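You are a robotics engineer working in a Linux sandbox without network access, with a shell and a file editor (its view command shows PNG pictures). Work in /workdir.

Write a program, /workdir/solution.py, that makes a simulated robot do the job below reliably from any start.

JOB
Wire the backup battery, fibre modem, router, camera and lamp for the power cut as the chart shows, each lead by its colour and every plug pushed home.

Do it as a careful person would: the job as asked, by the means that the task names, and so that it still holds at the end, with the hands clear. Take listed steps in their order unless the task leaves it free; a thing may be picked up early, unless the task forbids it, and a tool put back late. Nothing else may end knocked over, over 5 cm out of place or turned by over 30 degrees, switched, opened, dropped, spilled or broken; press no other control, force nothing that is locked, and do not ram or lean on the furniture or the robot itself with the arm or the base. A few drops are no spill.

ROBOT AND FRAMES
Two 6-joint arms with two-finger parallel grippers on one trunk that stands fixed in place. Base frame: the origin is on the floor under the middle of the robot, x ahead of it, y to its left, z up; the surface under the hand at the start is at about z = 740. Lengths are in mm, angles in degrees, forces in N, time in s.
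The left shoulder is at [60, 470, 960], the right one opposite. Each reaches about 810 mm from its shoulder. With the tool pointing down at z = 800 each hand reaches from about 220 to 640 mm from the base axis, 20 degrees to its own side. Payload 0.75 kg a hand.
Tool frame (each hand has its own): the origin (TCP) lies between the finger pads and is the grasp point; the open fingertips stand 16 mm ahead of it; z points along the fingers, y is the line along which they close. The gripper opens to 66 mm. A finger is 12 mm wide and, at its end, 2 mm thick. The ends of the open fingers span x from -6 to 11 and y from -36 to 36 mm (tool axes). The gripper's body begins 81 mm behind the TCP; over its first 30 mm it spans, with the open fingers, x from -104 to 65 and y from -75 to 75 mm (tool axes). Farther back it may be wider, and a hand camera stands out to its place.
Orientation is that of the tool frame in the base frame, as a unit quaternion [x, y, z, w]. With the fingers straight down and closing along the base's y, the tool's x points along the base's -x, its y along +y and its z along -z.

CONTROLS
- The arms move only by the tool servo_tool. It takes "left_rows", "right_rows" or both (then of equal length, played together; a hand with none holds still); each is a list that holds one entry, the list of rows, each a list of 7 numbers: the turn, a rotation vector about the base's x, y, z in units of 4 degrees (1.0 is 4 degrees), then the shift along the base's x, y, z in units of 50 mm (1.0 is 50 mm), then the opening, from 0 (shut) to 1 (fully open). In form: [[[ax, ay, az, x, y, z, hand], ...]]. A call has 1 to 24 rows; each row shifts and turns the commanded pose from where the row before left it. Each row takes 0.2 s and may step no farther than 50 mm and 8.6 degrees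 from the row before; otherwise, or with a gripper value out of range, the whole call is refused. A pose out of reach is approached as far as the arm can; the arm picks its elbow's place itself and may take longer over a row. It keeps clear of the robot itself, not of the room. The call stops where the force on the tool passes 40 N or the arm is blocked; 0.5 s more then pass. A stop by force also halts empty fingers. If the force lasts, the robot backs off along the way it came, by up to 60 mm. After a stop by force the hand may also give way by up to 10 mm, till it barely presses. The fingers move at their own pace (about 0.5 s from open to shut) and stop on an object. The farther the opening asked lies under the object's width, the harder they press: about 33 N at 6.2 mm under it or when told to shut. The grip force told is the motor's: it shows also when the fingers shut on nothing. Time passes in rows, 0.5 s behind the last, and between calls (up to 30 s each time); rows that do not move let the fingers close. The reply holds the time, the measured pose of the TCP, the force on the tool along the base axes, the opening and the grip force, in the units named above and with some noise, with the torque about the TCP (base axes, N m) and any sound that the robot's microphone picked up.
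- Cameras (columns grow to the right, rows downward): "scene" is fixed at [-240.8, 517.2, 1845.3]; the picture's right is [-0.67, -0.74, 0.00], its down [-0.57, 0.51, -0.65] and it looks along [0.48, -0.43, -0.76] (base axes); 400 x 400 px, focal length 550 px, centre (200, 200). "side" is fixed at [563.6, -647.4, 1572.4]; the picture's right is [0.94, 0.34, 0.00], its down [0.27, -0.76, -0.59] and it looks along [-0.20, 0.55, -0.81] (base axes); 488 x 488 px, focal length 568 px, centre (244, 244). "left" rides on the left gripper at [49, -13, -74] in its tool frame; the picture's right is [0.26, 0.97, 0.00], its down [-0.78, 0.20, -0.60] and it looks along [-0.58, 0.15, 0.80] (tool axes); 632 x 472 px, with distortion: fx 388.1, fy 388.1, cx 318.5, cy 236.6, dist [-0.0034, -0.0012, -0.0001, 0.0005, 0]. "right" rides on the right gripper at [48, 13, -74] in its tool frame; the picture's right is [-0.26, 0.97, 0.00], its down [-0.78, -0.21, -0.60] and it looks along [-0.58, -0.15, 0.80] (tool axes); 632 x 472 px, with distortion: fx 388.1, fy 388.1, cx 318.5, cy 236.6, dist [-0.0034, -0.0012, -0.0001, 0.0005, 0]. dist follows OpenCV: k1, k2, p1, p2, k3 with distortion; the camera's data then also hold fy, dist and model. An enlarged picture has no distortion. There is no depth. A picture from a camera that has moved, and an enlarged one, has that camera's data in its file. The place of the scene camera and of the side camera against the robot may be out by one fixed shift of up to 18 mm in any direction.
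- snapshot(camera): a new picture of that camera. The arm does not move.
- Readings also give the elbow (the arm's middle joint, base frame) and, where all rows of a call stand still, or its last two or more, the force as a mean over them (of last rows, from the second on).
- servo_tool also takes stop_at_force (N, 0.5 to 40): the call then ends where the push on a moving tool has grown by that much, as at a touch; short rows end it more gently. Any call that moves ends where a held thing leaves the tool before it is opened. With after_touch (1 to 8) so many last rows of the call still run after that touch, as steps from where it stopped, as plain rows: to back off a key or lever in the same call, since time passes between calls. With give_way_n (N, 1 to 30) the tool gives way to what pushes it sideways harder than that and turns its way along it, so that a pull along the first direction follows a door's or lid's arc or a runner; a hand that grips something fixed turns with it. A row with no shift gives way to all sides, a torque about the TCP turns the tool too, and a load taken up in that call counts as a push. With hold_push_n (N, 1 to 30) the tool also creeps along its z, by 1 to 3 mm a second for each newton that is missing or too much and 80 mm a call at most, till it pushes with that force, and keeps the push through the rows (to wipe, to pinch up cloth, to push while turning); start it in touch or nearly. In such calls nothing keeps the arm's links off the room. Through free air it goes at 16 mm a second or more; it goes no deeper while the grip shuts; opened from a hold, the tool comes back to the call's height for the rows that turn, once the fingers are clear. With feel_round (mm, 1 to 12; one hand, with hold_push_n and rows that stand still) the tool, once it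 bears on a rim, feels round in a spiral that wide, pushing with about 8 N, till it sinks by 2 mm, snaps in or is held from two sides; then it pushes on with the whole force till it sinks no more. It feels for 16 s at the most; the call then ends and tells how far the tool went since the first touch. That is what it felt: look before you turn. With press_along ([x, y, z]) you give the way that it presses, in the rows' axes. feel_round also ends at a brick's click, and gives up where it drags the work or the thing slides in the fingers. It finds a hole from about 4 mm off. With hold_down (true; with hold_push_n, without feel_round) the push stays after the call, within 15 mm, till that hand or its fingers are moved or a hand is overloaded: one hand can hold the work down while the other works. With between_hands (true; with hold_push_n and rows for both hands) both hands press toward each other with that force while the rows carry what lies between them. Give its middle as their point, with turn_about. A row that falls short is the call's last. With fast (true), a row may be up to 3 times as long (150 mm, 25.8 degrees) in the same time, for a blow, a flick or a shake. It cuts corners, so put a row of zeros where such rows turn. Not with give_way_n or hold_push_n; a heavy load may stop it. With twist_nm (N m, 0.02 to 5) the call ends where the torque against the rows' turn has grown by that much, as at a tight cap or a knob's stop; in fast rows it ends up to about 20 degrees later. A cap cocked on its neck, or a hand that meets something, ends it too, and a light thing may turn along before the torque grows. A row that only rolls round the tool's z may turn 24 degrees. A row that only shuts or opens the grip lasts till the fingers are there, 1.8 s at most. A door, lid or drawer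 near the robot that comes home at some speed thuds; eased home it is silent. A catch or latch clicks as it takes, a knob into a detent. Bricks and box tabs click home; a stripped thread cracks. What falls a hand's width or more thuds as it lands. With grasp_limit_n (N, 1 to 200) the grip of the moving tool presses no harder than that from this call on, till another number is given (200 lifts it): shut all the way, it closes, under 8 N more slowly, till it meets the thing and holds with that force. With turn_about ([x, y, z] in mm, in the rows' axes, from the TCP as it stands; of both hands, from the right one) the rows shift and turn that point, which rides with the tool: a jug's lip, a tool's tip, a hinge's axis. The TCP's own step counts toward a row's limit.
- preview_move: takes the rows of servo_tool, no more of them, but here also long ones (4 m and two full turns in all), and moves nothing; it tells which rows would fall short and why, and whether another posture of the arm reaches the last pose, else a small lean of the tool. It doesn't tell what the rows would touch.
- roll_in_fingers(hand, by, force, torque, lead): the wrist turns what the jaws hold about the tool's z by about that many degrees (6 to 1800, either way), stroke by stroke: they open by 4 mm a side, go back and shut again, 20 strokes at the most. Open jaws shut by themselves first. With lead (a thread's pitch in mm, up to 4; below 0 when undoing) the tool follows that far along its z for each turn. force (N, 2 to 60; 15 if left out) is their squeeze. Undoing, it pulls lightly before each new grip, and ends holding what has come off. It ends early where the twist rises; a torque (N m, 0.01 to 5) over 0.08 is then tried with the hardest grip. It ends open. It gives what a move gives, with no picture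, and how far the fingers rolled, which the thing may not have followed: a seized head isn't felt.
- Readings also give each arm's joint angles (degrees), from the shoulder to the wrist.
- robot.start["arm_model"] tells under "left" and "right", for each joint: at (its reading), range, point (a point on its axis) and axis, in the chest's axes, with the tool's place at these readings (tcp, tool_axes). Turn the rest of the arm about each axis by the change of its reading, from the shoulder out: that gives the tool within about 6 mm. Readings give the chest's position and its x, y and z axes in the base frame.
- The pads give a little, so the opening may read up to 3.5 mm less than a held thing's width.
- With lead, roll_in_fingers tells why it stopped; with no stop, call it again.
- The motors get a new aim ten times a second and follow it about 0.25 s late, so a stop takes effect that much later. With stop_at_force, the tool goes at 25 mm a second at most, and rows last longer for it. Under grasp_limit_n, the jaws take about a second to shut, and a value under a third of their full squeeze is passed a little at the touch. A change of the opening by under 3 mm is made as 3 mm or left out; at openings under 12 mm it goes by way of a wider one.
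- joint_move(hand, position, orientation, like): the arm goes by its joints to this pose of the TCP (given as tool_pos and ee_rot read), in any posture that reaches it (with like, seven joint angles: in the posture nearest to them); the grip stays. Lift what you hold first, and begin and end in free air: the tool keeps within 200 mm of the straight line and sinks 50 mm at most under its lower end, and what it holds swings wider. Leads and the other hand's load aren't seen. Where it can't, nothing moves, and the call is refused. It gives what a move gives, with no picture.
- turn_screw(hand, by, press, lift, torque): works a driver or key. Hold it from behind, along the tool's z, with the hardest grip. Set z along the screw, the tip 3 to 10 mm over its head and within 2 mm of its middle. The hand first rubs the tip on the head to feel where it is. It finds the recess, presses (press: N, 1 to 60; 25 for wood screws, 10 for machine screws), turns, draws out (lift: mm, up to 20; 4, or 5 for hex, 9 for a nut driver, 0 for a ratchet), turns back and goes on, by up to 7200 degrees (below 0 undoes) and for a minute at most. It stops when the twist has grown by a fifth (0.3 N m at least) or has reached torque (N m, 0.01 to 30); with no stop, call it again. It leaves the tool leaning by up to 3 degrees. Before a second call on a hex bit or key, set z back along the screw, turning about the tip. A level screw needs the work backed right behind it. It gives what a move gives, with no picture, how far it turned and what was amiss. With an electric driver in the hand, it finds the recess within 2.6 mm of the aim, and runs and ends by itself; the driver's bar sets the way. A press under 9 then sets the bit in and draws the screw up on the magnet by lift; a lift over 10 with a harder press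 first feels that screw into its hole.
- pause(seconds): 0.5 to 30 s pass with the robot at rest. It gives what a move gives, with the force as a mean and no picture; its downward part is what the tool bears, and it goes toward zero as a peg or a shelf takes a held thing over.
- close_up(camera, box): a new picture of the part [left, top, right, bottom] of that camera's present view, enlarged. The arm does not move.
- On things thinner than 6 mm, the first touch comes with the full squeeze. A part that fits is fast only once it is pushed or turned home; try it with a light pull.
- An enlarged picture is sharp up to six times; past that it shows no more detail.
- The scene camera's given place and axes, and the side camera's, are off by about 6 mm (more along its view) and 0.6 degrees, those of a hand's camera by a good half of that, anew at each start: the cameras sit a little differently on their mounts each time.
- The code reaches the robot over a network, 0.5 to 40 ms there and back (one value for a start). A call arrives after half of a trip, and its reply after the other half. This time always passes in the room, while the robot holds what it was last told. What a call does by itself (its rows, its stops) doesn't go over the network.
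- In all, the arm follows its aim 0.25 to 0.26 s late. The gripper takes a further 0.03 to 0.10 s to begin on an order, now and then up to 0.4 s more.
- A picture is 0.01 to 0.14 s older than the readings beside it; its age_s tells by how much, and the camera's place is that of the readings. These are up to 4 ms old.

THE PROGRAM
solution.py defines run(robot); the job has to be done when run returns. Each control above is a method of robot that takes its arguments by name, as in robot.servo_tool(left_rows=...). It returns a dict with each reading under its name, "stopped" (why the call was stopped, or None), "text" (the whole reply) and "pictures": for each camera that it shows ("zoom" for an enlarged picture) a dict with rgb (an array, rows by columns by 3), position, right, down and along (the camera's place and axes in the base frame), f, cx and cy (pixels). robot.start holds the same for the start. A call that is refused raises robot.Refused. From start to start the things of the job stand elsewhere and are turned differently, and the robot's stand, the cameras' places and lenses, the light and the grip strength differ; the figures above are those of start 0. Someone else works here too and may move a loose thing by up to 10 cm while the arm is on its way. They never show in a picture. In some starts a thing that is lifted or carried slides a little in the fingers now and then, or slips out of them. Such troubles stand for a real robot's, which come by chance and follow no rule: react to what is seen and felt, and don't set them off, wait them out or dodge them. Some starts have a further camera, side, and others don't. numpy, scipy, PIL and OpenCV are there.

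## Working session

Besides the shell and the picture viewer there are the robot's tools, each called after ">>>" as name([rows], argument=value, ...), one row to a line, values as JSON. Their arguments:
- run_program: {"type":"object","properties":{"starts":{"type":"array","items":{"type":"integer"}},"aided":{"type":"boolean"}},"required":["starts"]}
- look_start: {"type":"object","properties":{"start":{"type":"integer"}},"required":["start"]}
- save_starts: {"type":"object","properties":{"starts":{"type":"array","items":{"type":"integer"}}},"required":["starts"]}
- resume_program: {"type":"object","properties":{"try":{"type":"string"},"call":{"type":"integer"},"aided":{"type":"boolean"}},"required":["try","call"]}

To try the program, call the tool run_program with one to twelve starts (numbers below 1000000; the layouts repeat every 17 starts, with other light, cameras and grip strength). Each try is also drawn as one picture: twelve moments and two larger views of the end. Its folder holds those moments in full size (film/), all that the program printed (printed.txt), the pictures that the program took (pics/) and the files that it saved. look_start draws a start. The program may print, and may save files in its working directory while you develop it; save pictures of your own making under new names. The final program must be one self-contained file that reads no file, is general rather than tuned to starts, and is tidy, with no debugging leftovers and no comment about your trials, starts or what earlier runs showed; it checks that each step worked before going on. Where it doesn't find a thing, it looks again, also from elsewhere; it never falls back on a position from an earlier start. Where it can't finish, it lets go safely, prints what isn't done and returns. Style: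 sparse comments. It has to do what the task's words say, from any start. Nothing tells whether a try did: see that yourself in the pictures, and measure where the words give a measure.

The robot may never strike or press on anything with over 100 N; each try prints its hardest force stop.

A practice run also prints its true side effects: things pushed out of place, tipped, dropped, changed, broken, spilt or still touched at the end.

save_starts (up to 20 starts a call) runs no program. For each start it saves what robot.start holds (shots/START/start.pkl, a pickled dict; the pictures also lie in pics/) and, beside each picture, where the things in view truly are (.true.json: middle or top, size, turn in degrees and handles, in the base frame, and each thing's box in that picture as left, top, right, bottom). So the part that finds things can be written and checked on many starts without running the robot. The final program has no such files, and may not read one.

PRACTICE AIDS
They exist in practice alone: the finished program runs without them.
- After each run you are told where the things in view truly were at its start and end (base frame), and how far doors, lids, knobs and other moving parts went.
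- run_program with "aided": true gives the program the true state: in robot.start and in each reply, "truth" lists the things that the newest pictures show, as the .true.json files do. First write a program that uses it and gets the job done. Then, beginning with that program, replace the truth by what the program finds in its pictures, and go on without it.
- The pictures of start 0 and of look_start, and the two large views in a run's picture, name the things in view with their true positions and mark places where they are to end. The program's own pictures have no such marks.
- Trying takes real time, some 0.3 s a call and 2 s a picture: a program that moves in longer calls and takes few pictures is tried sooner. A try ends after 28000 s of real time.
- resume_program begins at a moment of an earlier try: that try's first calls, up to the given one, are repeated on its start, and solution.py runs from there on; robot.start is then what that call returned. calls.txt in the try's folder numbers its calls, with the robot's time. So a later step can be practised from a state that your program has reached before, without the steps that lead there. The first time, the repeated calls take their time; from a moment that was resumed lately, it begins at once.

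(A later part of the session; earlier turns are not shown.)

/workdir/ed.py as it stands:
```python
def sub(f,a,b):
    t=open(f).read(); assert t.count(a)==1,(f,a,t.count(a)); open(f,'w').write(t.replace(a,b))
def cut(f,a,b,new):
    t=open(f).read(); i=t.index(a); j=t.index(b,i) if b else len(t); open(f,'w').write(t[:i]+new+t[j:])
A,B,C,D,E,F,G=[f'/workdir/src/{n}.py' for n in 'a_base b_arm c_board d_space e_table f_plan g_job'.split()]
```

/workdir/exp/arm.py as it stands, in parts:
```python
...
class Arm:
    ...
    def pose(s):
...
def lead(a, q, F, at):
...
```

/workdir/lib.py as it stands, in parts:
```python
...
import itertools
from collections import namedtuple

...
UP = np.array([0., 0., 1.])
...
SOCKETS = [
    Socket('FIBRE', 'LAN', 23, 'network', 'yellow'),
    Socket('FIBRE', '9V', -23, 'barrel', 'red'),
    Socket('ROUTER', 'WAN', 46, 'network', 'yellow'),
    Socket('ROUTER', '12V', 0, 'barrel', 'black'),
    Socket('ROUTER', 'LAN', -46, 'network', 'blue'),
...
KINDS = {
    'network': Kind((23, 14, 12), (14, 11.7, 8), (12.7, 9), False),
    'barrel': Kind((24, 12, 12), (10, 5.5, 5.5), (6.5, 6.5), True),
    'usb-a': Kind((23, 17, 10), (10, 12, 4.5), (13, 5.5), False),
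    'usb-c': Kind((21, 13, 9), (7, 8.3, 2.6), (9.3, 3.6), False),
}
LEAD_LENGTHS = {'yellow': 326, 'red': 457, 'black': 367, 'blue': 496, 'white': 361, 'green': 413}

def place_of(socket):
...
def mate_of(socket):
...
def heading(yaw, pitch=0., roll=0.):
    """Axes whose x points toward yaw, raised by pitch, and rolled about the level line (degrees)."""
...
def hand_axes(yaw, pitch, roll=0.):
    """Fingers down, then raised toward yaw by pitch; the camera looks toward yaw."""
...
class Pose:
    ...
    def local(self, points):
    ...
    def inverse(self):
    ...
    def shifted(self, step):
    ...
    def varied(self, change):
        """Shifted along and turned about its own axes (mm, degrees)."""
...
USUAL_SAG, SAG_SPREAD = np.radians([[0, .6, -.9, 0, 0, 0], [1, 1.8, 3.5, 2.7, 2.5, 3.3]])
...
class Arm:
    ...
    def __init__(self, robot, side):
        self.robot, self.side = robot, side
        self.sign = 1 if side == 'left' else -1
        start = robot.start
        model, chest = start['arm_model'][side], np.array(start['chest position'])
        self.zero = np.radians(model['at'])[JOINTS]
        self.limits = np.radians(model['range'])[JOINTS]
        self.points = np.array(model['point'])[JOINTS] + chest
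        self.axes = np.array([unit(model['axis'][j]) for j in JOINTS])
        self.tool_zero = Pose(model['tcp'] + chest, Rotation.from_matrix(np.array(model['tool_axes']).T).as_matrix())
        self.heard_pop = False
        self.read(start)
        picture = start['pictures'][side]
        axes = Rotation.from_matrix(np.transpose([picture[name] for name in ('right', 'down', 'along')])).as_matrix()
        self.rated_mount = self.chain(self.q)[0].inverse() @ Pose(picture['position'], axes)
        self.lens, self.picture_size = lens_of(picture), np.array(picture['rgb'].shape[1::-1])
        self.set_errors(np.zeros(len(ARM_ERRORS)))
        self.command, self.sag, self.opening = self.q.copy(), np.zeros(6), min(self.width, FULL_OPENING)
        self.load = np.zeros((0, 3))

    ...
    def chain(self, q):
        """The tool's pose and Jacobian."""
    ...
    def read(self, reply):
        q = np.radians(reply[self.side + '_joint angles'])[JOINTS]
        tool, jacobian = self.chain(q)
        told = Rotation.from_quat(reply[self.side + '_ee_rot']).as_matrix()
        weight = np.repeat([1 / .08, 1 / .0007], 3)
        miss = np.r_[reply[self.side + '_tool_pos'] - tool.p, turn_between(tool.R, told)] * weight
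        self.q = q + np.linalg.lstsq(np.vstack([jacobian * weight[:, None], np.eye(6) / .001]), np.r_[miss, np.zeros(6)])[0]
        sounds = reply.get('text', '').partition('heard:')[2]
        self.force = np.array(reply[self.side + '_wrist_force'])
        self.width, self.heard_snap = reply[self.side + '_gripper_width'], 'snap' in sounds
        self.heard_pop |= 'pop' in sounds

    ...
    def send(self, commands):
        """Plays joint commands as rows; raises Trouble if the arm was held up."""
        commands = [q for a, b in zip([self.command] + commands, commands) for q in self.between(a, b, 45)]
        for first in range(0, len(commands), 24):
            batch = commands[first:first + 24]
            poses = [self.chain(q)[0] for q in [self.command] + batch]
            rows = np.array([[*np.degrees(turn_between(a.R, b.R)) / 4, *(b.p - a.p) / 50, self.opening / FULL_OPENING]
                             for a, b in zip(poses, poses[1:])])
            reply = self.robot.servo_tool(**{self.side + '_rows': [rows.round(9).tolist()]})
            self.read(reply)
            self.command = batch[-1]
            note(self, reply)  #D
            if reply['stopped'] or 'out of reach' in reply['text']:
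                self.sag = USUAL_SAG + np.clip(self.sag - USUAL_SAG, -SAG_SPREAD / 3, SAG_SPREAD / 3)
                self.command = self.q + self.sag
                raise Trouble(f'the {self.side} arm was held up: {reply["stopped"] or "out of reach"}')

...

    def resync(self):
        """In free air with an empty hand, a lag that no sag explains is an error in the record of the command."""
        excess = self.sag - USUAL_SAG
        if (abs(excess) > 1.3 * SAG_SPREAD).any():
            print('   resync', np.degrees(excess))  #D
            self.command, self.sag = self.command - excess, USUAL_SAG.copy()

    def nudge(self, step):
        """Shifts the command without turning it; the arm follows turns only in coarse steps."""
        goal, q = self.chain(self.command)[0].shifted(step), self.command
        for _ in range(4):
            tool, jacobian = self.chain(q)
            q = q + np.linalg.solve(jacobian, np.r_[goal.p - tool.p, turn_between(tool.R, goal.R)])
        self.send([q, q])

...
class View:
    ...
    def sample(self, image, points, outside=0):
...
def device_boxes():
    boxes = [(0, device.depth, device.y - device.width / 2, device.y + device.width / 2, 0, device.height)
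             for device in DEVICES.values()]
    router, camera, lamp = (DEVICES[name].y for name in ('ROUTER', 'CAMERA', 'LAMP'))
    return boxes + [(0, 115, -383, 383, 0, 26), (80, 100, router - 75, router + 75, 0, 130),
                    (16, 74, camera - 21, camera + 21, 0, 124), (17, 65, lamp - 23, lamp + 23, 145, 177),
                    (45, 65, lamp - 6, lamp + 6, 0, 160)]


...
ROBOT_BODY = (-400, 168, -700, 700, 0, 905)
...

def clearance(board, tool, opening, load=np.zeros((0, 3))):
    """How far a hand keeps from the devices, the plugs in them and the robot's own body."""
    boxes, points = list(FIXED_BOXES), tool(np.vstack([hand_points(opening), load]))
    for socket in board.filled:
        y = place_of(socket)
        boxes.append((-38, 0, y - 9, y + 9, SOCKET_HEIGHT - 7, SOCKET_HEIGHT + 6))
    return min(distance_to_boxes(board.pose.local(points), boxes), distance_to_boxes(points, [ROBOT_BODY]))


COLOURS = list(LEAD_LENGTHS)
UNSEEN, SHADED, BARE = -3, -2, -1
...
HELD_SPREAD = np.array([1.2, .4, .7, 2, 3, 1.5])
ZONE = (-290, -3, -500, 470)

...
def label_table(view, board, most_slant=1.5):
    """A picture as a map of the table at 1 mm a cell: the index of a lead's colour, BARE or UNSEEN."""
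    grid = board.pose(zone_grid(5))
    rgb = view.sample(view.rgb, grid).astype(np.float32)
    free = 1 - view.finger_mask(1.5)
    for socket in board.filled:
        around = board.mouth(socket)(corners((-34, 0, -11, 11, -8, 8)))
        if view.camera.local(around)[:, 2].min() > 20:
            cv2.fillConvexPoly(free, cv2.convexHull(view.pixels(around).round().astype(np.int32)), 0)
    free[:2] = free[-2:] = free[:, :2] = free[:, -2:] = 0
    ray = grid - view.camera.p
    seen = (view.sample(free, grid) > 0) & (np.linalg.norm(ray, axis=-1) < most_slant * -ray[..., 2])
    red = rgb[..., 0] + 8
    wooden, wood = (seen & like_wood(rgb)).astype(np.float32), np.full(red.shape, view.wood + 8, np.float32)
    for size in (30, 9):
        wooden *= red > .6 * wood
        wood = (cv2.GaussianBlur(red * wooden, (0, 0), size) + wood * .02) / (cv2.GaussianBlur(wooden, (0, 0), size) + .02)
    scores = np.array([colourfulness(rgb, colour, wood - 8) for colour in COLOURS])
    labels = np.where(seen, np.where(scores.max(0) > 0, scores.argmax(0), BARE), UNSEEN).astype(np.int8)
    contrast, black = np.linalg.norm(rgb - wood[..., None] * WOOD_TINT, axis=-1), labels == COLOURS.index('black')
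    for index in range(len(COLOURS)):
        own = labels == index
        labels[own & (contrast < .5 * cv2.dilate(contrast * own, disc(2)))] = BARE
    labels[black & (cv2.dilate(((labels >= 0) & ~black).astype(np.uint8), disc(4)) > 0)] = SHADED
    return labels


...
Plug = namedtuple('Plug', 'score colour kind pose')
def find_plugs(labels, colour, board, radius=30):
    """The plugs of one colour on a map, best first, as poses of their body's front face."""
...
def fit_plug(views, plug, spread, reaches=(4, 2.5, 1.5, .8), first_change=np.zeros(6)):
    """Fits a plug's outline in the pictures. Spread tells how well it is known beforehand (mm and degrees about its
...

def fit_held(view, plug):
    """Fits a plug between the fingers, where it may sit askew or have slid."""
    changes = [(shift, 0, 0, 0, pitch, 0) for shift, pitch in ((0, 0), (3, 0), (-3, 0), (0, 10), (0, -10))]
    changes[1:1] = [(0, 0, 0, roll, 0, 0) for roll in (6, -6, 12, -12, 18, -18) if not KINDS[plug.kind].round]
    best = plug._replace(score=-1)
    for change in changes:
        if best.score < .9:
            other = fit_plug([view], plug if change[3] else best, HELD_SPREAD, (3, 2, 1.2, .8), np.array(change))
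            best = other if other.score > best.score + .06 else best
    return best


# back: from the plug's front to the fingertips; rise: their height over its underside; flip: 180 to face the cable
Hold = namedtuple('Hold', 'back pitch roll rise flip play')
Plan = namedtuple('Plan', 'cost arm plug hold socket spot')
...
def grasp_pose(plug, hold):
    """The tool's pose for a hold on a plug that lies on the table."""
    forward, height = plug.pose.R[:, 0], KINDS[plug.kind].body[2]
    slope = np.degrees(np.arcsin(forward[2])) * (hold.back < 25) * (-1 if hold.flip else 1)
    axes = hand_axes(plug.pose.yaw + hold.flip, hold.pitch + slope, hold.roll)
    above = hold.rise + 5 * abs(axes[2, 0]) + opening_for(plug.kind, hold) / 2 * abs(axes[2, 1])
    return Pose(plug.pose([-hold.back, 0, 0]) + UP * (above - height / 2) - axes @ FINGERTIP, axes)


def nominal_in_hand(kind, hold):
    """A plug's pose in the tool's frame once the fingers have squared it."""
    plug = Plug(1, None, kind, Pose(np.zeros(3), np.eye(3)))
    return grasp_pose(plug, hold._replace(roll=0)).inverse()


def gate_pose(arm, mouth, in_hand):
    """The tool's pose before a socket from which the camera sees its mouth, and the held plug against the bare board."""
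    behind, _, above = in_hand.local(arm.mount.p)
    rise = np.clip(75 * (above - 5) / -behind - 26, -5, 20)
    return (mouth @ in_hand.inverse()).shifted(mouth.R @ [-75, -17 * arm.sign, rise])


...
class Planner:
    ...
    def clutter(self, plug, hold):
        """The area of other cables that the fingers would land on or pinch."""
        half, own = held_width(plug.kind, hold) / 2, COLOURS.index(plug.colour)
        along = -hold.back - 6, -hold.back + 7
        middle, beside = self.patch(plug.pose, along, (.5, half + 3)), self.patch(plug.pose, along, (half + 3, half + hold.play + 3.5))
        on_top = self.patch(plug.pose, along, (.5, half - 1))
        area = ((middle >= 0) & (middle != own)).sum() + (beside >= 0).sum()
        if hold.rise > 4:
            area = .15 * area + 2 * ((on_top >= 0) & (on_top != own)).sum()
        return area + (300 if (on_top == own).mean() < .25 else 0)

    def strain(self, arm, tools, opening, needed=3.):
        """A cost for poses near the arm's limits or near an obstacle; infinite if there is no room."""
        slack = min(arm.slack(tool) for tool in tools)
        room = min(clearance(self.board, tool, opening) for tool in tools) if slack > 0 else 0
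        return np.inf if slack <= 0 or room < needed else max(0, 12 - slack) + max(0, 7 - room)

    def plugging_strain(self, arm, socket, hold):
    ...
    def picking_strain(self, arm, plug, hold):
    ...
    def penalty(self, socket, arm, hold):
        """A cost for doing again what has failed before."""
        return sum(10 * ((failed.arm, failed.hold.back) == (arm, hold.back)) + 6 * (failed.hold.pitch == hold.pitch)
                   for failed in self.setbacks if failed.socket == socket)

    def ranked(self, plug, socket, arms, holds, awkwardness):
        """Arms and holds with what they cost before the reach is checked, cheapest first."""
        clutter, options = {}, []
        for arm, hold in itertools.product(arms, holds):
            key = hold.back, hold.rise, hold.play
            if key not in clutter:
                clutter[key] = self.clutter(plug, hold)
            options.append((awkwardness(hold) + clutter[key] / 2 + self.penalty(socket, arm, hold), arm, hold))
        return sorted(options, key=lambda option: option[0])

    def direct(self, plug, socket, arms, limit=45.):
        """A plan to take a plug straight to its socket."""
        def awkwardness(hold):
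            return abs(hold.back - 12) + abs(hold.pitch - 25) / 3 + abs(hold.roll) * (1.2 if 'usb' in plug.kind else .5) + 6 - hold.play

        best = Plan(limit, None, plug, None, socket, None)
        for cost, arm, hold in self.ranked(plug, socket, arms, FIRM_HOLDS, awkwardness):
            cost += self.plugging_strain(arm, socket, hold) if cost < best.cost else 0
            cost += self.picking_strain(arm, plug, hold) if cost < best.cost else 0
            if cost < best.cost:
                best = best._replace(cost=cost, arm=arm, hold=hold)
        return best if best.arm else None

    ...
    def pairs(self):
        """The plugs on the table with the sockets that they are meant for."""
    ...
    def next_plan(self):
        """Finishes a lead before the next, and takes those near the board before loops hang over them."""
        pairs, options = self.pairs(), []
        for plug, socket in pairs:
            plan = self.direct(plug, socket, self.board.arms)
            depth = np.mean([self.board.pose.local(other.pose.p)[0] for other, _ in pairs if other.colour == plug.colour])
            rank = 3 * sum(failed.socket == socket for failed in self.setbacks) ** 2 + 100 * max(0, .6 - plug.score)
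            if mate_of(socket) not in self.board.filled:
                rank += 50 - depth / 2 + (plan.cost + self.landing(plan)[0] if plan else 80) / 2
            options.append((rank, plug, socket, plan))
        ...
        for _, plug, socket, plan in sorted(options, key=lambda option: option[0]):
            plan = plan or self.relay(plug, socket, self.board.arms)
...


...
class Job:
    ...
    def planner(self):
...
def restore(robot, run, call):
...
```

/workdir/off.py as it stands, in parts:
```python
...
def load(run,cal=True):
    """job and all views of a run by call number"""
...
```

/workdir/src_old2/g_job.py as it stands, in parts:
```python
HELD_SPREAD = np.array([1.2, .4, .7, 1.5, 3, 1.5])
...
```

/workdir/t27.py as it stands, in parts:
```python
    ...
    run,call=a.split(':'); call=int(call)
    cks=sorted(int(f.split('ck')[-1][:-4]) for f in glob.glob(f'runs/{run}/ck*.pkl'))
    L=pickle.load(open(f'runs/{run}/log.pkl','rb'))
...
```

View /workdir/v/a.png

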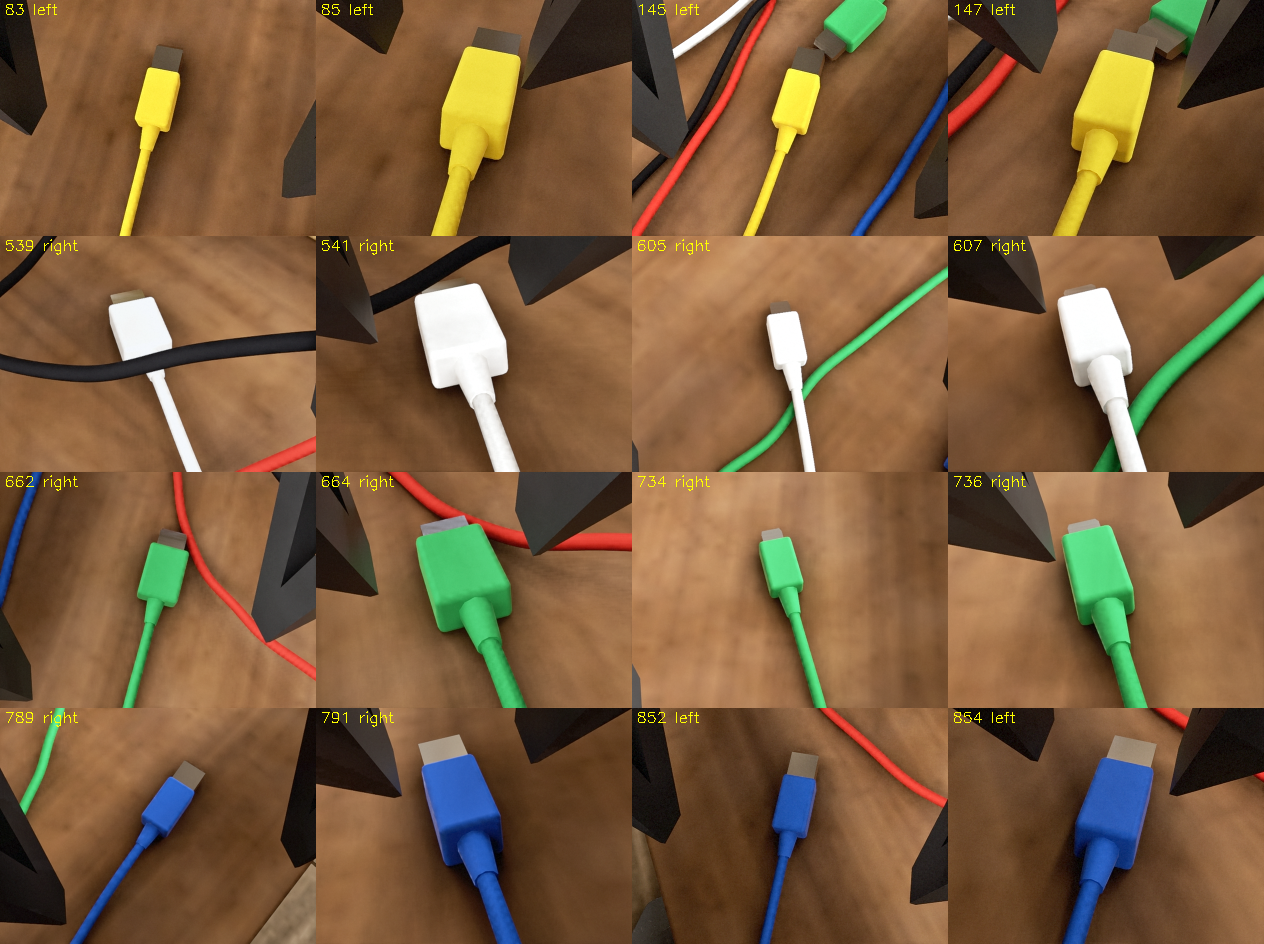

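```bash
cd /workdir && cat > t31.py <<'E'
from off import *
import glob
class R:
    start=None; calls=0
ims=[]
for run in ['021_start%d'%k for k in (24,25,26,27,28,29,30,31,32,33,35,37)]:
    ck=sorted(int(f.split('ck')[-1][:-4]) for f in glob.glob(f'runs/{run}/ck*.pkl'))[0]
    job,_=restore(R(),run,ck); pl=job.planner()
    s=''
    for arm in job.arms:
        s+=' '+arm.side[0]+':'+''.join('%d'%min(9,v/3) if (v:=min(pl.plugging_strain(arm,k,Hold(12,p,0,.7,0,6)) for p in (20,25,30)))<99 else '.' for k in SOCKETS)
        ok=[y for y in range(-460,461,20) if pl.picking_strain(arm,Plug(1,'red','barrel',job.board.pose@Pose([-160,y,6],heading(-90*arm.sign))),Hold(12,25,0,.7,0,6))<8]
        ok2=[y for y in range(-460,461,20) if pl.picking_strain(arm,Plug(1,'red','barrel',job.board.pose@Pose([-160,y,6],heading(90*arm.sign))),Hold(12,25,0,.7,0,6))<8]
        s+=f' in {min(ok)}..{max(ok)} out {min(ok2)}..{max(ok2)}'
    P=pl.pairs(); T={c:round(np.linalg.norm(np.subtract(*[p.pose.p for p,_ in P if p.colour==c]))) for c in COLOURS if sum(p.colour==c for p,_ in P)==2}
    print(run[9:],job.board.state[[0,1,3]].round(),s,list(T.values()))
    im=cv2.resize(cv2.imread(f'runs/{run}/map{ck:04d}.png'),None,fx=.42,fy=.42,interpolation=cv2.INTER_AREA); ims.append(cv2.copyMakeBorder(im,0,3,0,3,0,value=(255,255,255)))
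cv2.imwrite('v/a.png',np.vstack([np.hstack(ims[i:i+3]) for i in range(0,12,3)]))
E
python3 t31.py; grep -h -o "stopped in row [0-9]* ([a-z ]*): [^\[]*" runs/021*/dbg.txt runs/019*/dbg.txt | sed 's/[0-9.]\+/N/g; s/left\|right/X/' | cut -c1-250 | sort | uniq -c | sort -rn | head
```

```text
24 [488. -46.  -0.]  l:000002...... in -80..460 out 120..460 r:.....0000002 in -340..180 out -440..-20 [389, 522, 431, 557, 426, 463]
25 [489. -42.   0.]  l:000001...... in -100..460 out 120..460 r:.....0000001 in -340..180 out -440..-20 [390, 523, 428, 557, 424, 474]
26 [538.   4.  -0.]  l:000001...... in -120..460 out 100..460 r:......200000 in -340..100 out -440..-100 [389, 521, 425, 558, 426, 474]
27 [ 539. -146.   -0.]  l:0002........ in 40..460 out 240..460 r:....10000011 in -340..240 out -440..40 [391, 521, 426, 557, 427, 474]
28 [ 442. -144.   -0.]  l:00000....... in -20..380 out 200..460 r:..300000024. in -80..300 out -300..100 [383, 521, 560, 426, 472]
29 [535.   6.  -0.]  l:100000...... in -120..460 out 80..460 r:......200001 in -340..100 out -440..-100 [389, 518, 431, 557, 425, 474]
30 [ 491. -142.    0.]  l:00003....... in 0..460 out 220..460 r:...100000112 in -340..280 out -440..80 [387, 523, 429, 558, 423, 473]
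31 [487. -43.  -0.]  l:000001...... in -100..460 out 100..460 r:.....0000002 in -340..180 out -440..-20 [389, 522, 428, 559, 426, 474]
32 [496. -91.   0.]  l:00000....... in -40..460 out 160..460 r:....30000001 in -340..220 out -440..20 [388, 519, 428, 559, 427, 476]
33 [535. -93.  -0.]  l:00001....... in -20..460 out 180..460 r:.....0000001 in -340..200 out -440..0 [388, 522, 426, 558, 425, 476]
35 [495. -43.  -0.]  l:000002...... in -80..460 out 120..460 r:.....0000001 in -340..180 out -440..-40 [389, 523, 430, 557, 425, 474]
37 [545. -88.   0.]  l:00002....... in -20..460 out 200..460 r:.....0000001 in -340..200 out -440..-20 [389, 522, 428, 558, 427, 475]
     91 stopped in row N (X hand): the force on the tool passed its limit at N N (the readings are from after the stop); the commanded pose is now the measured one']
     91 stopped in row N (X hand): the force on the tool passed its limit at N N (the readings are from after the stop); the commanded pose is now the measured one 
     91 stopped in row N (X hand): the force on the tool passed its limit at N N (the readings are from after the stop); the commanded pose is now the measured one
     32 stopped in row N (X hand): the arm was blocked; the commanded pose is now the measured one']
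     32 stopped in row N (X hand): the arm was blocked; the commanded pose is now the measured one 
     32 stopped in row N (X hand): the arm was blocked; the commanded pose is now the measured one
      3 stopped in row N (X hand): the held thing left the tool; the commanded pose is now the measured one']
      3 stopped in row N (X hand): the held thing left the tool; the commanded pose is now the measured one 
      3 stopped in row N (X hand): the held thing left the tool; the commanded pose is now the measured one
      1 stopped in row N (X hand): the arm was blocked (hand on something outside); the commanded pose is now the measured one']
```

View /workdir/v/a.png

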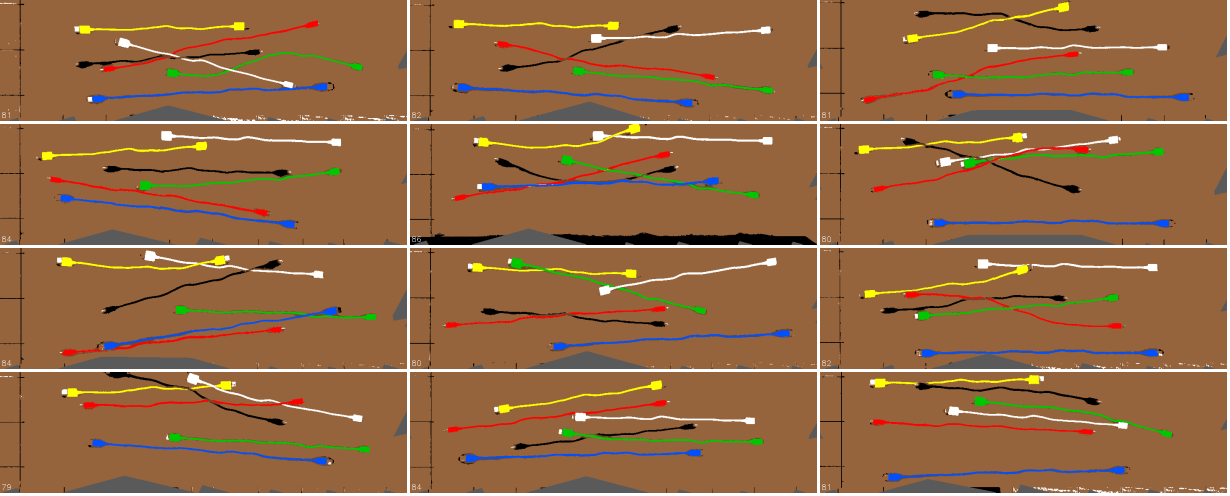

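```bash
cd /workdir && ls runs/021_start27/film runs/021_start27/pics | head -30; python3 - <<'E'
import cv2,numpy as np,glob
ims=[]
for r in (27,29,28):
    f=sorted(glob.glob(f'runs/021_start{r}/film/*'))[0]; im=cv2.imread(f); print(f,im.shape); ims.append(cv2.resize(im,(int(im.shape[1]*420/im.shape[0]),420)))
cv2.imwrite('v/a.png',np.hstack(ims))
E
```

```text
runs/021_start27/film:
00_0s.png
01_59s.png
02_102s.png
03_183s.png
04_294s.png
05_453s.png
06_620s.png
07_852s.png
08_1052s.png
09_1295s.png
10_1511s.png
11_1767s.png

runs/021_start27/pics:
000_left.json
000_left.png
000_right.json
000_right.png
000_scene.json
000_scene.png
000_side.json
000_side.png
004_left.json
004_left.png
007_left.json
007_left.png
010_left.json
010_left.png
012_left.json
runs/021_start27/film/00_0s.png (400, 640, 3)
runs/021_start29/film/00_0s.png (400, 640, 3)
runs/021_start28/film/00_0s.png (400, 640, 3)
```

View /workdir/v/a.png

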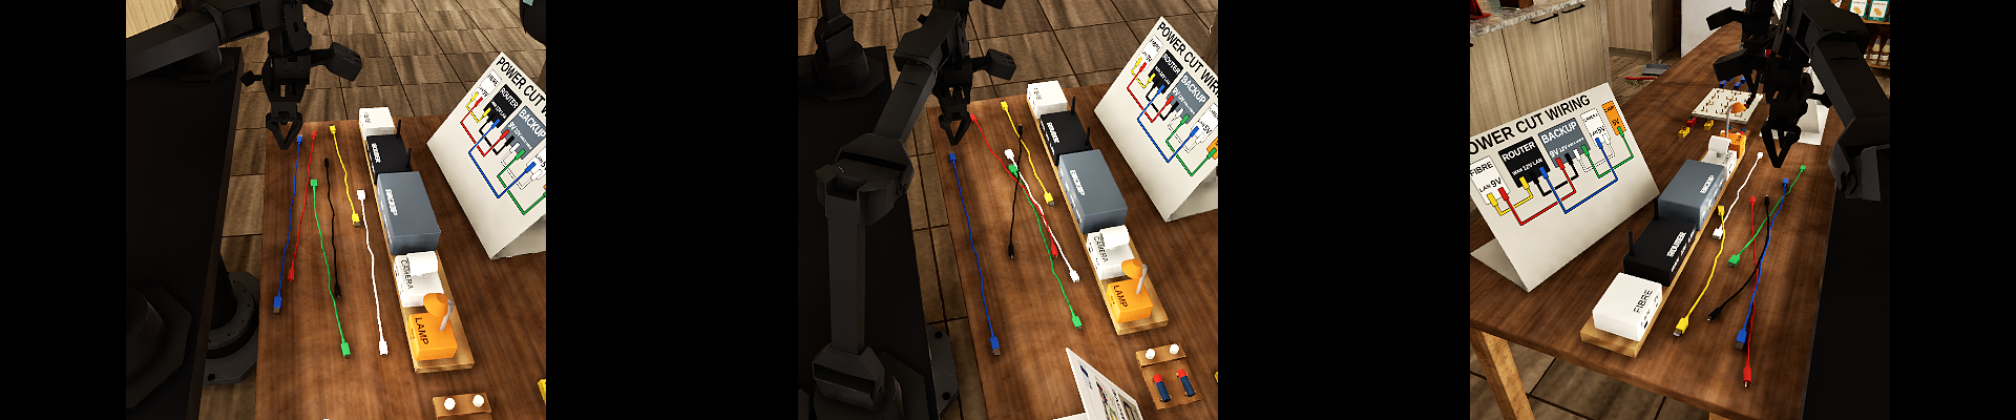

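```bash
cd /workdir && python3 - <<'E'
import pickle,numpy as np
np.set_printoptions(precision=2,suppress=True)
rows=pickle.load(open('ins.pkl','rb'))
for kind in ('network','barrel','usb-a','usb-c'):
  for side in ('left','right'):
    R=[r for r in rows if r['kind']==kind and r['side']==side and r['snap'] and r['P']]
    if len(R)<4: continue
    a=np.array([r['P'][0][2:4] for r in R]); e=np.array([r['end'][1:4] for r in R]); s=np.array([r['s'][1:4] for r in R]); h=np.array([r['h'][1:7] for r in R])
    print(kind,side,len(R),'settled',s.mean(0),s.std(0),'F1.5',a.mean(0),a.std(0),'end',e.mean(0),e.std(0),'\n     held',h.mean(0),h.std(0))
    N=[r for r in rows if r['kind']==kind and r['side']==side and not r['snap'] and r['P'] and r['P'][0][1]<-{'network':14,'barrel':10,'usb-a':10,'usb-c':7}[kind]+.5]
    if N: print('     rim',len(N),np.mean([r['s'][1:4] for r in N],0),np.mean([r['h'][1:7] for r in N],0))
E
```

```text
network left 61 settled [-1.85 -0.12  0.04] [0.46 0.43 0.32] F1.5 [-0.25  0.03] [0.29 0.48] end [-0.89 -0.1   0.1 ] [1.09 0.29 0.45] 
     held [-0.22 -0.1   0.5  -0.03 -0.87 -0.39] [0.97 0.23 0.77 0.71 2.58 0.47]
     rim 1 [-1.15  0.07  0.04] [-0.06  0.43  1.25 -0.78 -3.57  1.61]
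network right 24 settled [-1.82  0.03 -0.14] [0.44 0.39 0.36] F1.5 [0.29 0.01] [0.31 0.38] end [-0.65 -0.01  0.14] [0.74 0.39 0.63] 
     held [-0.1  -0.    0.42 -0.17 -1.24  0.14] [0.91 0.27 0.67 0.69 2.62 0.5 ]
barrel left 44 settled [-1.78 -0.11 -0.12] [0.45 0.44 0.31] F1.5 [-0.28 -0.13] [0.32 0.57] end [ 0.24 -0.11  0.1 ] [0.99 0.31 0.63] 
     held [ 0.41 -0.14 -0.07 -0.02  0.32 -0.41] [1.28 0.25 0.91 0.12 3.54 0.77]
     rim 1 [-3.55 -0.57 -0.35] [  2.91   0.3    2.8    0.16 -11.35   0.52]
barrel right 39 settled [-1.76  0.09 -0.08] [0.42 0.38 0.35] F1.5 [ 0.43 -0.16] [0.33 0.73] end [0.17 0.23 0.16] [0.86 0.33 0.57] 
     held [ 0.08  0.11 -0.13 -0.02  0.33  0.39] [0.71 0.2  0.57 0.1  2.05 0.5 ]
     rim 2 [-1.96  0.44 -0.1 ] [ 0.3   0.15 -1.31  0.03  4.79  0.12]
usb-a right 40 settled [-1.76  0.03 -0.05] [0.41 0.42 0.32] F1.5 [0.77 0.  ] [0.39 0.48] end [-0.97  0.09  0.26] [0.74 0.35 0.55] 
     held [ 0.36  0.17  0.13 -0.23  0.5   0.6 ] [1.04 0.25 0.86 2.97 3.05 0.31]
     rim 3 [-1.87 -0.17  0.14] [ 1.19  0.44  0.79  0.5  -2.98  0.38]
usb-c right 42 settled [-1.86  0.01 -0.11] [0.54 0.38 0.4 ] F1.5 [ 0.39 -0.06] [0.42 0.47] end [-0.62 -0.09 -0.04] [0.92 0.28 0.51] 
     held [-0.12 -0.02  0.02 -0.24  0.36  0.26] [0.42 0.23 0.51 1.42 2.25 0.47]
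     rim 19 [-1.88 -0.1  -0.21] [-0.23  0.13  0.03 -0.13 -0.37  0.25]
```

```bash
cd /workdir && cp -r src src_old3 && cat > src/f_plan.py <<'E'


# back: from the plug's front to the fingertips; rise: their height over its underside; flip: 180 to face the cable
Hold = namedtuple('Hold', 'back pitch roll rise flip play')
# spot: where to lay the plug instead of plugging it in; foot: where to lay the far plug if the whole lead is lifted
Plan = namedtuple('Plan', 'cost arm plug hold socket spot foot', defaults=(None, None))
FINGERTIP = np.array([3.5, 0, 16])
FIRM_HOLDS = [Hold(back, pitch, roll, .7, 0, play) for back in (12, 9, 16) for pitch in (25, 20, 30, 15, 35, 40, 45)
              for roll in (0, -10, 10) for play in (6, 3)]
PLAIN_HOLDS = [hold for hold in FIRM_HOLDS if (hold.back, hold.roll, hold.play) == (12, 0, 6)]
LOOSE_HOLDS = [Hold(back, pitch, roll, rise, flip, play)
               for back, rise in ((12, .7), (5, .7), (18, .7), (12, 4.3), (30, .3), (42, 0)) for pitch in (10, -10, 30)
               for roll in (0, -15, 15, -30, 30) for flip in (0, 180) for play in (6, 3)]
REACH_ACROSS = 105
MOST_STRIKES = 3


def held_width(kind, hold):
    length, width, _ = KINDS[kind].body
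    return width if hold.back < length + 3 else 6 if hold.back < length + 14 else 4


def opening_for(kind, hold):
    return held_width(kind, hold) + 2 * hold.play


def grasp_pose(plug, hold):
    """The tool's pose for a hold on a plug that lies on the table."""
    forward, height = plug.pose.R[:, 0], KINDS[plug.kind].body[2]
    slope = np.degrees(np.arcsin(forward[2])) * (hold.back < 25) * (-1 if hold.flip else 1)
    axes = hand_axes(plug.pose.yaw + hold.flip, hold.pitch + slope, hold.roll)
    above = hold.rise + 5 * abs(axes[2, 0]) + opening_for(plug.kind, hold) / 2 * abs(axes[2, 1])
    return Pose(plug.pose([-hold.back, 0, 0]) + UP * (above - height / 2) - axes @ FINGERTIP, axes)


def nominal_in_hand(kind, hold):
    """A plug's pose in the tool's frame once the fingers have squared it."""
    plug = Plug(1, None, kind, Pose(np.zeros(3), np.eye(3)))
    return grasp_pose(plug, hold._replace(roll=0)).inverse()


def gate_pose(arm, mouth, in_hand):
    """The tool's pose before a socket from which the camera sees its mouth, and the held plug against the bare board."""
    behind, _, above = in_hand.local(arm.mount.p)
    rise = np.clip(75 * (above - 5) / -behind - 26, -5, 20)
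    return (mouth @ in_hand.inverse()).shifted(mouth.R @ [-75, -17 * arm.sign, rise])


def backed_off(tool, distance):
    return tool.shifted(-tool.R[:, 2] * distance)


def cheapest(plans):
    return min(filter(None, plans), key=lambda plan: plan.cost, default=None)


class Planner:
    """Chooses from the map of the table what to do next, with which arm and by which hold."""

    def __init__(self, board):
        self.board, self.labels, self.known = board, None, {}
        self.setbacks, self.steps, self.strikes, self.on_top = [], Counter(), Counter(), None

    def cells(self, image, points, outside=UNSEEN):
        index = (self.board.pose.local(points)[..., :2] - ZONE[0::2]).round().astype(int)
        inside = ((index >= 0) & (index < image.shape)).all(-1)
        index = np.clip(index, 0, np.array(image.shape) - 1)
        return np.where(inside, image[index[..., 0], index[..., 1]], outside)

    def patch(self, pose, along, across):
        x, y = np.meshgrid(np.arange(*along), np.r_[np.arange(*across), -np.arange(*across)], indexing='ij')
        return self.cells(self.labels, pose(np.stack([x, y, 0 * x], -1)))

    def lying(self, plug, x, y, yaw):
        return self.board.pose @ Pose([x, y, KINDS[plug.kind].body[2] / 2], heading(yaw))

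    def clutter(self, plug, hold):
        """The area of other cables that the fingers would land on or pinch."""
        half, own = held_width(plug.kind, hold) / 2, COLOURS.index(plug.colour)
        on_top, middle, beside = (self.patch(plug.pose, (-hold.back - 6, -hold.back + 7), across)
                                  for across in ((.5, half - 1), (.5, half + 3), (half + 3, half + hold.play + 3.5)))
        area = ((middle >= 0) & (middle != own)).sum() + (beside >= 0).sum()
        if hold.rise > 4:
            area = .15 * area + 2 * ((on_top >= 0) & (on_top != own)).sum()
        return area + (300 if (on_top == own).mean() < .25 else 0)

    def strain(self, arm, tools, opening, needed=3., own=None):
        """A cost for poses near the arm's limits or near an obstacle; infinite if there is no room."""
        slack = min(arm.slack(tool) for tool in tools)
        room = min(clearance(self.board, tool, opening, own=own) for tool in tools) if slack > 0 else 0
        return np.inf if slack <= 0 or room < needed else max(0, 12 - slack) + max(0, 7 - room)

    def plugging_strain(self, arm, socket, hold):
        key = arm.side, socket, hold.back, hold.pitch, frozenset(self.board.filled)
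        if key not in self.known:
            mouth, in_hand = self.board.mouth(socket), nominal_in_hand(socket.kind, hold)
            home = mouth @ in_hand.inverse()
            ways = [home, home.shifted(mouth.R[:, 0] * -30), gate_pose(arm, mouth, in_hand)]
            self.known[key] = self.strain(arm, ways, KINDS[socket.kind].body[1] + 6, 1.5, socket)
        return self.known[key]

    def picking_strain(self, arm, plug, hold):
        tool = grasp_pose(plug, hold)
        ways = [tool, backed_off(tool, 30), backed_off(tool, 30).shifted(UP * 30)]
        return self.strain(arm, ways, opening_for(plug.kind, hold))

    def convenient(self, spot, socket):
        """Whether some arm can take a plug from a spot to its socket with room to spare, even if it lies a little turned."""
        key = socket, *spot.p.round(), round(spot.yaw), frozenset(self.board.filled)
        if key not in self.known:
            plugs = [Plug(1, socket.colour, socket.kind, spot.varied(np.r_[0, 0, 0, 0, 0, yaw])) for yaw in (0, -15, 15)]
            self.known[key] = any(self.plugging_strain(arm, socket, hold) < 12
                                  and all(self.picking_strain(arm, plug, hold) < 8 for plug in plugs)
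                                  for arm in self.board.arms for hold in PLAIN_HOLDS)
        return self.known[key]

    def penalty(self, socket, arm, hold):
        """A cost for doing again what has failed before."""
        return sum(8 * ((failed.arm, failed.hold.back) == (arm, hold.back)) + 4 * (failed.hold.pitch == hold.pitch)
                   for failed in self.setbacks if failed.socket == socket)

    def ranked(self, plug, socket, arms, holds, awkwardness):
        """Arms and holds with what they cost before the reach is checked, cheapest first."""
        clutter, options = {}, []
        for arm, hold in itertools.product(arms, holds):
            key = hold.back, hold.rise, hold.play
            if key not in clutter:
                clutter[key] = self.clutter(plug, hold)
            options.append((awkwardness(hold) + clutter[key] / 2 + self.penalty(socket, arm, hold), arm, hold))
        return sorted(options, key=lambda option: option[0])

    def direct(self, plug, socket, arms, limit=35.):
        """A plan to take a plug straight to its socket."""
        def awkwardness(hold):
            return abs(hold.back - 12) + abs(hold.pitch - 25) / 3 + abs(hold.roll) + 6 - hold.play

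        holds = [hold for hold in FIRM_HOLDS if KINDS[plug.kind].round or not hold.roll]
        best = Plan(limit, None, plug, None, socket)
        for cost, arm, hold in self.ranked(plug, socket, arms, holds, awkwardness):
            cost += self.plugging_strain(arm, socket, hold) if cost < best.cost else 0
            cost += self.picking_strain(arm, plug, hold) if cost < best.cost else 0
            if cost < best.cost:
                best = best._replace(cost=cost, arm=arm, hold=hold)
        return best if best.arm else None

    def loose_holds(self, plug, socket, arm, flips=(0, 180)):
        """The best few plans for taking a plug that is only to be moved, cheapest first."""
        def awkwardness(hold):
            return (abs(hold.back - 12) / 3 + abs(hold.pitch - 15) / 8 + abs(hold.roll) / 4 + hold.rise * 2 + hold.flip / 30
                    + 6 - hold.play)

        ranked = self.ranked(plug, socket, [arm], [hold for hold in LOOSE_HOLDS if hold.flip in flips], awkwardness)
        plans = (Plan(cost + self.picking_strain(arm, plug, hold), arm, plug, hold, socket) for cost, _, hold in ranked)
        return sorted(itertools.islice((plan for plan in plans if plan.cost < np.inf), 8), key=lambda plan: plan.cost)

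    def put_at(self, plans, spot):
        """The cheapest of some plans when the plug is to be laid down at a spot."""
        for plan in plans:
            strain = self.picking_strain(plan.arm, plan.plug._replace(pose=spot), plan.hold)
            if strain < 8:
                return plan._replace(cost=plan.cost + strain, spot=spot, foot=None)
        return None

    def spots(self, plug, socket):
        """Free places for a plug with a cost for each, cheapest first."""
        own, start, mouth = COLOURS.index(plug.colour), self.board.pose.inverse() @ plug.pose, self.board.mouth(socket)
        anchors = [self.board.mouth(other)([-35, 0, 0]) for other in self.plugged(plug.colour)]
        places = []
        for x, y, yaw in itertools.product(range(-190, -60, 15), range(-400, 360, 20), range(-90, 91, 30)):
            spot, moved = self.lying(plug, x, y, yaw), np.hypot(x - start.p[0], y - start.p[1])
            taut = any(np.linalg.norm(spot([-35, 0, 0]) - anchor) > LEAD_LENGTHS[plug.colour] - 115 for anchor in anchors)
            if 25 < moved < 420 and not taut:
                cells, turned = self.patch(spot, (-40, 20, 2), (1, 22, 2)), abs((yaw - start.yaw + 180) % 360 - 180)
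                crowding = ((cells >= 0) & (cells != own)).sum() / 3 + (cells == UNSEEN).mean() * 20
                places.append((crowding + moved / 25 + turned / 15 + np.linalg.norm(spot.p - mouth.p) / 50, spot))
        return sorted(places, key=lambda place: place[0])

    def shifting(self, plans):
        """Completes one of some plans for taking a plug with a place nearby where it is easy to take."""
        for cost, spot in self.spots(plans[0].plug, plans[0].socket) if plans else []:
            plan = self.put_at(plans, spot)
            if plan and self.convenient(spot, plan.socket):
                return plan._replace(cost=plan.cost + cost)
        return None

    def lanes(self, plan):
        """Where an arm can lay a lead out toward the other side: a cost, the held plug's place and the far plug's."""
        span, way = LEAD_LENGTHS[plan.plug.colour], -plan.arm.sign
        others = ((self.labels >= 0) & (self.labels != COLOURS.index(plan.plug.colour))).astype(np.float32)
        crowding = 100 * (cv2.blur(others, (49, 35)) + cv2.blur(others, (97, 67)))
        middle, last = (place_of(plan.socket) + place_of(mate_of(plan.socket))) / 2, way * REACH_ACROSS - self.board.pose.p[1]
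        lanes = []
        for x, y, slant in itertools.product(range(-210, -109, 10), range(-420, 361, 20), range(-60, 61, 20)):
            slack = max(0, way * (y - last) + span)
            end = np.array([x + slant + .5 * slack, y + way * (span - slack)])
            if slack < 240 and -210 <= end[0] <= -100 and -420 < end[1] < 360:
                spot, foot = self.lying(plan.plug, *end, way * (90 - min(slack / 2, 70))), self.lying(plan.plug, x, y, -90 * way)
                cost = self.cells(crowding, [spot([-12, 0, 0]), foot([-20, 0, 0])], 50).sum() + slack / 4
                lanes.append((cost + (abs(x + 160) + abs(end[0] + 160)) / 30 + abs(y + way * span / 2 - middle) / 30, spot, foot))
        return sorted(lanes, key=lambda lane: lane[0])

    def laying(self, plans):
        """Completes one of some plans for taking a plug with a lane for its whole lead."""
        for cost, spot, foot in self.lanes(plans[0]) if plans else []:
            socket = plans[0].socket
            near, far = sorted((socket, mate_of(socket)), key=lambda end: plans[0].arm.sign * place_of(end))
            plan = self.convenient(foot, far) and self.convenient(spot, near) and self.put_at(plans, spot)
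            if plan:
                failures = sum(failed.socket == socket for failed in self.setbacks)
                return plan._replace(cost=plan.cost + cost + 35 * (near.kind != socket.kind) + 10 * failures, foot=foot)
        return None

    def regrips(self, plug, socket):
        """Plans for taking hold of a plug in its socket, cheapest first."""
        plans = [Plan(self.plugging_strain(arm, socket, hold) + abs(hold.pitch - 25) / 3 + self.penalty(socket, arm, hold),
                      arm, plug, hold, socket) for arm in self.board.arms for hold in PLAIN_HOLDS]
        return sorted((plan for plan in plans if plan.cost < np.inf), key=lambda plan: plan.cost)

    def plugged(self, colour):
        return [socket for socket in SOCKETS if socket.colour == colour and socket in self.board.filled]

    def pairs(self, colour):
        """A lead's plugs on the table with the sockets that they are meant for, from left to right."""
        sockets = [socket for socket in SOCKETS if socket.colour == colour and socket not in self.board.filled]
        plugs = find_plugs(self.labels, colour, self.board)[:len(sockets)]
        if len({socket.kind for socket in sockets}) == 2:
            plugs.sort(key=lambda plug: -(self.patch(plug.pose, (-22, 0), (.5, 10)) == COLOURS.index(colour)).sum())
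            sockets = sockets if len(plugs) == 2 else [socket for socket in sockets for plug in plugs if plug.kind == socket.kind]
        elif len(plugs) == len(sockets):
            plugs.sort(key=lambda plug: -plug.pose.p[1])
        else:
            sockets = sockets[::1 if plugs and plugs[0].pose.yaw > 0 else -1]
        return [(plug._replace(kind=socket.kind), socket) for plug, socket in zip(plugs, sockets)]

    def unbroken(self, plugs):
        """Whether the map shows a lead all the way from plug to plug, so that nothing lies over it."""
        own = (self.labels == COLOURS.index(plugs[0].colour)) | (self.labels == SHADED) & (plugs[0].colour == 'black')
        first, second = self.cells(cv2.connectedComponents(own.astype(np.uint8))[1], [plug.pose([-12, 0, 0]) for plug in plugs])
        return first == second > 0

    def first_end(self, colour, pairs):
        """Lays a lead out afresh unless it lies on top, the right way round and with both plugs easy to take."""
        plugs, arms = [plug for plug, _ in pairs], self.board.arms
        plans = [self.direct(plug, socket, arms) for plug, socket in pairs]
        easy = len(plugs) == 2 and self.unbroken(plugs) and all(plan and plan.cost < 18 for plan in plans)
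        backward = len(plugs) == 2 and plugs[0].pose.p[1] < plugs[1].pose.p[1] and self.steps[colour] < 8
        if backward or self.strikes[colour] >= MOST_STRIKES or not (easy or colour == self.on_top):
            return cheapest(self.laying(self.loose_holds(plug, socket, arm, [0])) for plug, socket in pairs for arm in arms)

        def with_drag(plan):
            spans = [np.linalg.norm(plug.pose.p - self.board.mouth(plan.socket).p) for plug in plugs if plug is not plan.plug]
            return plan._replace(cost=plan.cost + sum(abs(span + 85 - LEAD_LENGTHS[colour]) / 15 for span in spans))
        return cheapest(with_drag(plan) for plan in plans if plan)

    def plan_for(self, colour):
        """The next step with a lead. If its second plug keeps failing, the first is pulled out to begin anew."""
        pairs, plugged, arms = self.pairs(colour), self.plugged(colour), self.board.arms
        print('   lead', colour, self.strikes[colour], [(round(plug.score, 2), plug.kind, *self.board.pose.local(plug.pose.p)[:2].round().tolist(), round(plug.pose.yaw)) for plug, _ in pairs])  #D
        if not plugged:
            plan = self.first_end(colour, pairs)
        elif self.strikes[colour] < MOST_STRIKES:
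            plan = cheapest(self.direct(plug, socket, arms) for plug, socket in pairs)
        else:
            regrips = self.regrips(Plug(1, colour, plugged[0].kind, self.board.mouth(plugged[0])), plugged[0])
            plan = cheapest(self.laying([plan for plan in regrips if plan.arm is arm]) for arm in arms)
        return plan or cheapest(self.shifting(self.loose_holds(plug, socket, arm)) for plug, socket in pairs for arm in arms)

    def next_plan(self):
        """Finishes a lead before the next, and takes those near the board before loops hang over them."""
        def begun(colour):
            return colour == self.on_top or bool(self.plugged(colour))

        def turn_of(colour):
            rows = np.r_[0, np.nonzero(self.labels == COLOURS.index(colour))[0]]
            return self.steps[colour] // 12, not begun(colour), -np.percentile(rows, 70)

        for colour in sorted((colour for colour in COLOURS if len(self.plugged(colour)) < 2), key=turn_of):
            plan = self.plan_for(colour)
            if plan or begun(colour):
                self.steps[colour] += 1
                self.strikes[colour] += 1
                return plan
        return None

    def revised(self, plan, plug):
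        """A plan of the same sort for a plug that has been seen from close by."""
        arm, socket = plan.arm, plan.socket
        if plan.foot:
            return self.laying(self.loose_holds(plug, socket, arm, [0]))
        ready = plan.spot is None or self.plugged(plug.colour) or plug.colour == self.on_top
        return ready and self.direct(plug, socket, [arm], 42) or self.shifting(self.loose_holds(plug, socket, arm))
E
python3 - <<'E'
from ed import *
sub(A,"from collections import namedtuple","from collections import Counter, namedtuple")
sub(A,"LEAD_LENGTHS = {'yellow': 326, 'red': 457, 'black': 367, 'blue': 496, 'white': 361, 'green': 413}",
      "LEAD_LENGTHS = {'yellow': 390, 'red': 522, 'black': 429, 'blue': 558, 'white': 426, 'green': 475}")
sub(B,"        self.heard_pop = False\n","        self.heard_snap = self.heard_pop = self.stopped = False\n")
sub(B,"""        self.force = np.array(reply[self.side + '_wrist_force'])
        self.width, self.heard_snap = reply[self.side + '_gripper_width'], 'snap' in sounds
""","""        self.force, self.width = np.array(reply[self.side + '_wrist_force']), reply[self.side + '_gripper_width']
        self.heard_snap |= 'snap' in sounds
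""")
sub(B,"                self.command = self.q + self.sag\n","                self.command, self.stopped = self.q + self.sag, True\n")
cut(B,"    def resync(self):","    def nudge(",'''    def resync(self):
        """A stop leaves the command only roughly known; in free air a move by the joints sets it exactly."""
        if self.stopped:
            q, self.command = self.q, self.q + USUAL_SAG
            pose, like = self.chain(self.command)[0], np.insert(np.degrees(self.command), 2, 0)
            self.read(self.robot.joint_move(hand=self.side, position=pose.p.tolist(), like=like.tolist(),
                                            orientation=Rotation.from_matrix(pose.R).as_quat().tolist()))
            print('   resync', np.degrees(self.sag), np.degrees(self.command - self.q), np.degrees(self.q - q))  #D
            self.sag, self.stopped = self.command - self.q, False

''')
sub(B,"            q, self.command = self.q, self.q + USUAL_SAG\n","            q = self.q  #D\n            self.command = self.q + USUAL_SAG\n")
sub(D,"(17, 65, lamp - 23, lamp + 23, 145, 177)","(17, 65, lamp - 23, lamp + 23, 145, 185)")
sub(D,"def clearance(board, tool, opening, load=np.zeros((0, 3))):\n    \"\"\"How far a hand keeps from the devices, the plugs in them and the robot's own body.\"\"\"",
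      "def clearance(board, tool, opening, load=np.zeros((0, 3)), own=None):\n    \"\"\"How far a hand keeps from the devices, the plugs in all sockets but its own, and the robot's body.\"\"\"")
sub(D,"for socket in board.filled:","for socket in board.filled - {own}:")
sub(E,"ZONE = (-290, -3, -500, 470)","ZONE = (-278, -3, -500, 410)")
sub(E,"""    seen = (view.sample(free, grid) > 0) & (np.linalg.norm(ray, axis=-1) < most_slant * -ray[..., 2])
""","""    seen = (view.sample(free, grid) > 0) & (np.linalg.norm(ray, axis=-1) < most_slant * -ray[..., 2])
    seen &= grid[..., 0] > ROBOT_BODY[1] + 15
""")
cut(E,"def fit_held(",None,'''def fit_held(view, plug):
    """Fits a plug between the fingers, where it may sit askew or have slid."""
    best = plug._replace(score=-1)
    for shift, pitch in ((0, 0), (3, 0), (-3, 0), (0, 10), (0, -10)):
        if best.score < .9:
            other = fit_plug([view], best, HELD_SPREAD, (3, 2, 1.2, .8), np.array([shift, 0, 0, 0, pitch, 0]))
            best = other if other.score > best.score + .06 else best
    return best
''')
E
grep -n "survey\|planner\|labels\|setbacks" src/g_job.py dbg.py | cut -c1-140
```

```text
src/g_job.py:14:        self.labels, self.setbacks, self.unchecked = None, [], []
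src/g_job.py:113:    def survey(self, shift):
src/g_job.py:118:        self.labels, nearest = np.full(grid.shape[:2], UNSEEN, np.int8), np.full(grid.shape[:2], np.inf)
src/g_job.py:121:            labels, distance = label_table(view, self.board), np.linalg.norm(grid - view.camera.p, axis=-1)
src/g_job.py:122:            better = (labels != UNSEEN) & (distance < nearest)
src/g_job.py:123:            self.labels[better], nearest[better] = labels[better], distance[better]
src/g_job.py:126:    def planner(self):
src/g_job.py:127:        return Planner(self.board, self.labels, self.setbacks)
src/g_job.py:144:        labels = label_table(best, self.board)
src/g_job.py:145:        self.labels = np.where(labels == UNSEEN, self.labels, labels)
src/g_job.py:146:        plan = self.planner().direct(plug, plan.socket, [arm], 55) or self.planner().relay(plug, plan.socket, [arm])
src/g_job.py:201:        start, spot = self.board.pose.inverse() @ plan.plug.pose, self.planner().landing(plan)[1]
src/g_job.py:247:                self.lay_down(self.planner().aside(self.plan))
src/g_job.py:327:        self.plan = plan = self.planner().regrip(plug, socket)
src/g_job.py:365:        self.survey(SURVEY_SHIFTS[self.fruitless % len(SURVEY_SHIFTS)])
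src/g_job.py:368:        self.plan = self.planner().next_plan()
src/g_job.py:400:                self.setbacks += [self.plan] if self.plan else []
dbg.py:103:    im = PAL[job.labels][::-1, ::-1].copy(); cv2.putText(im, str(job.robot.calls), (3, 280), 0, .6, (255, 255, 255))
```

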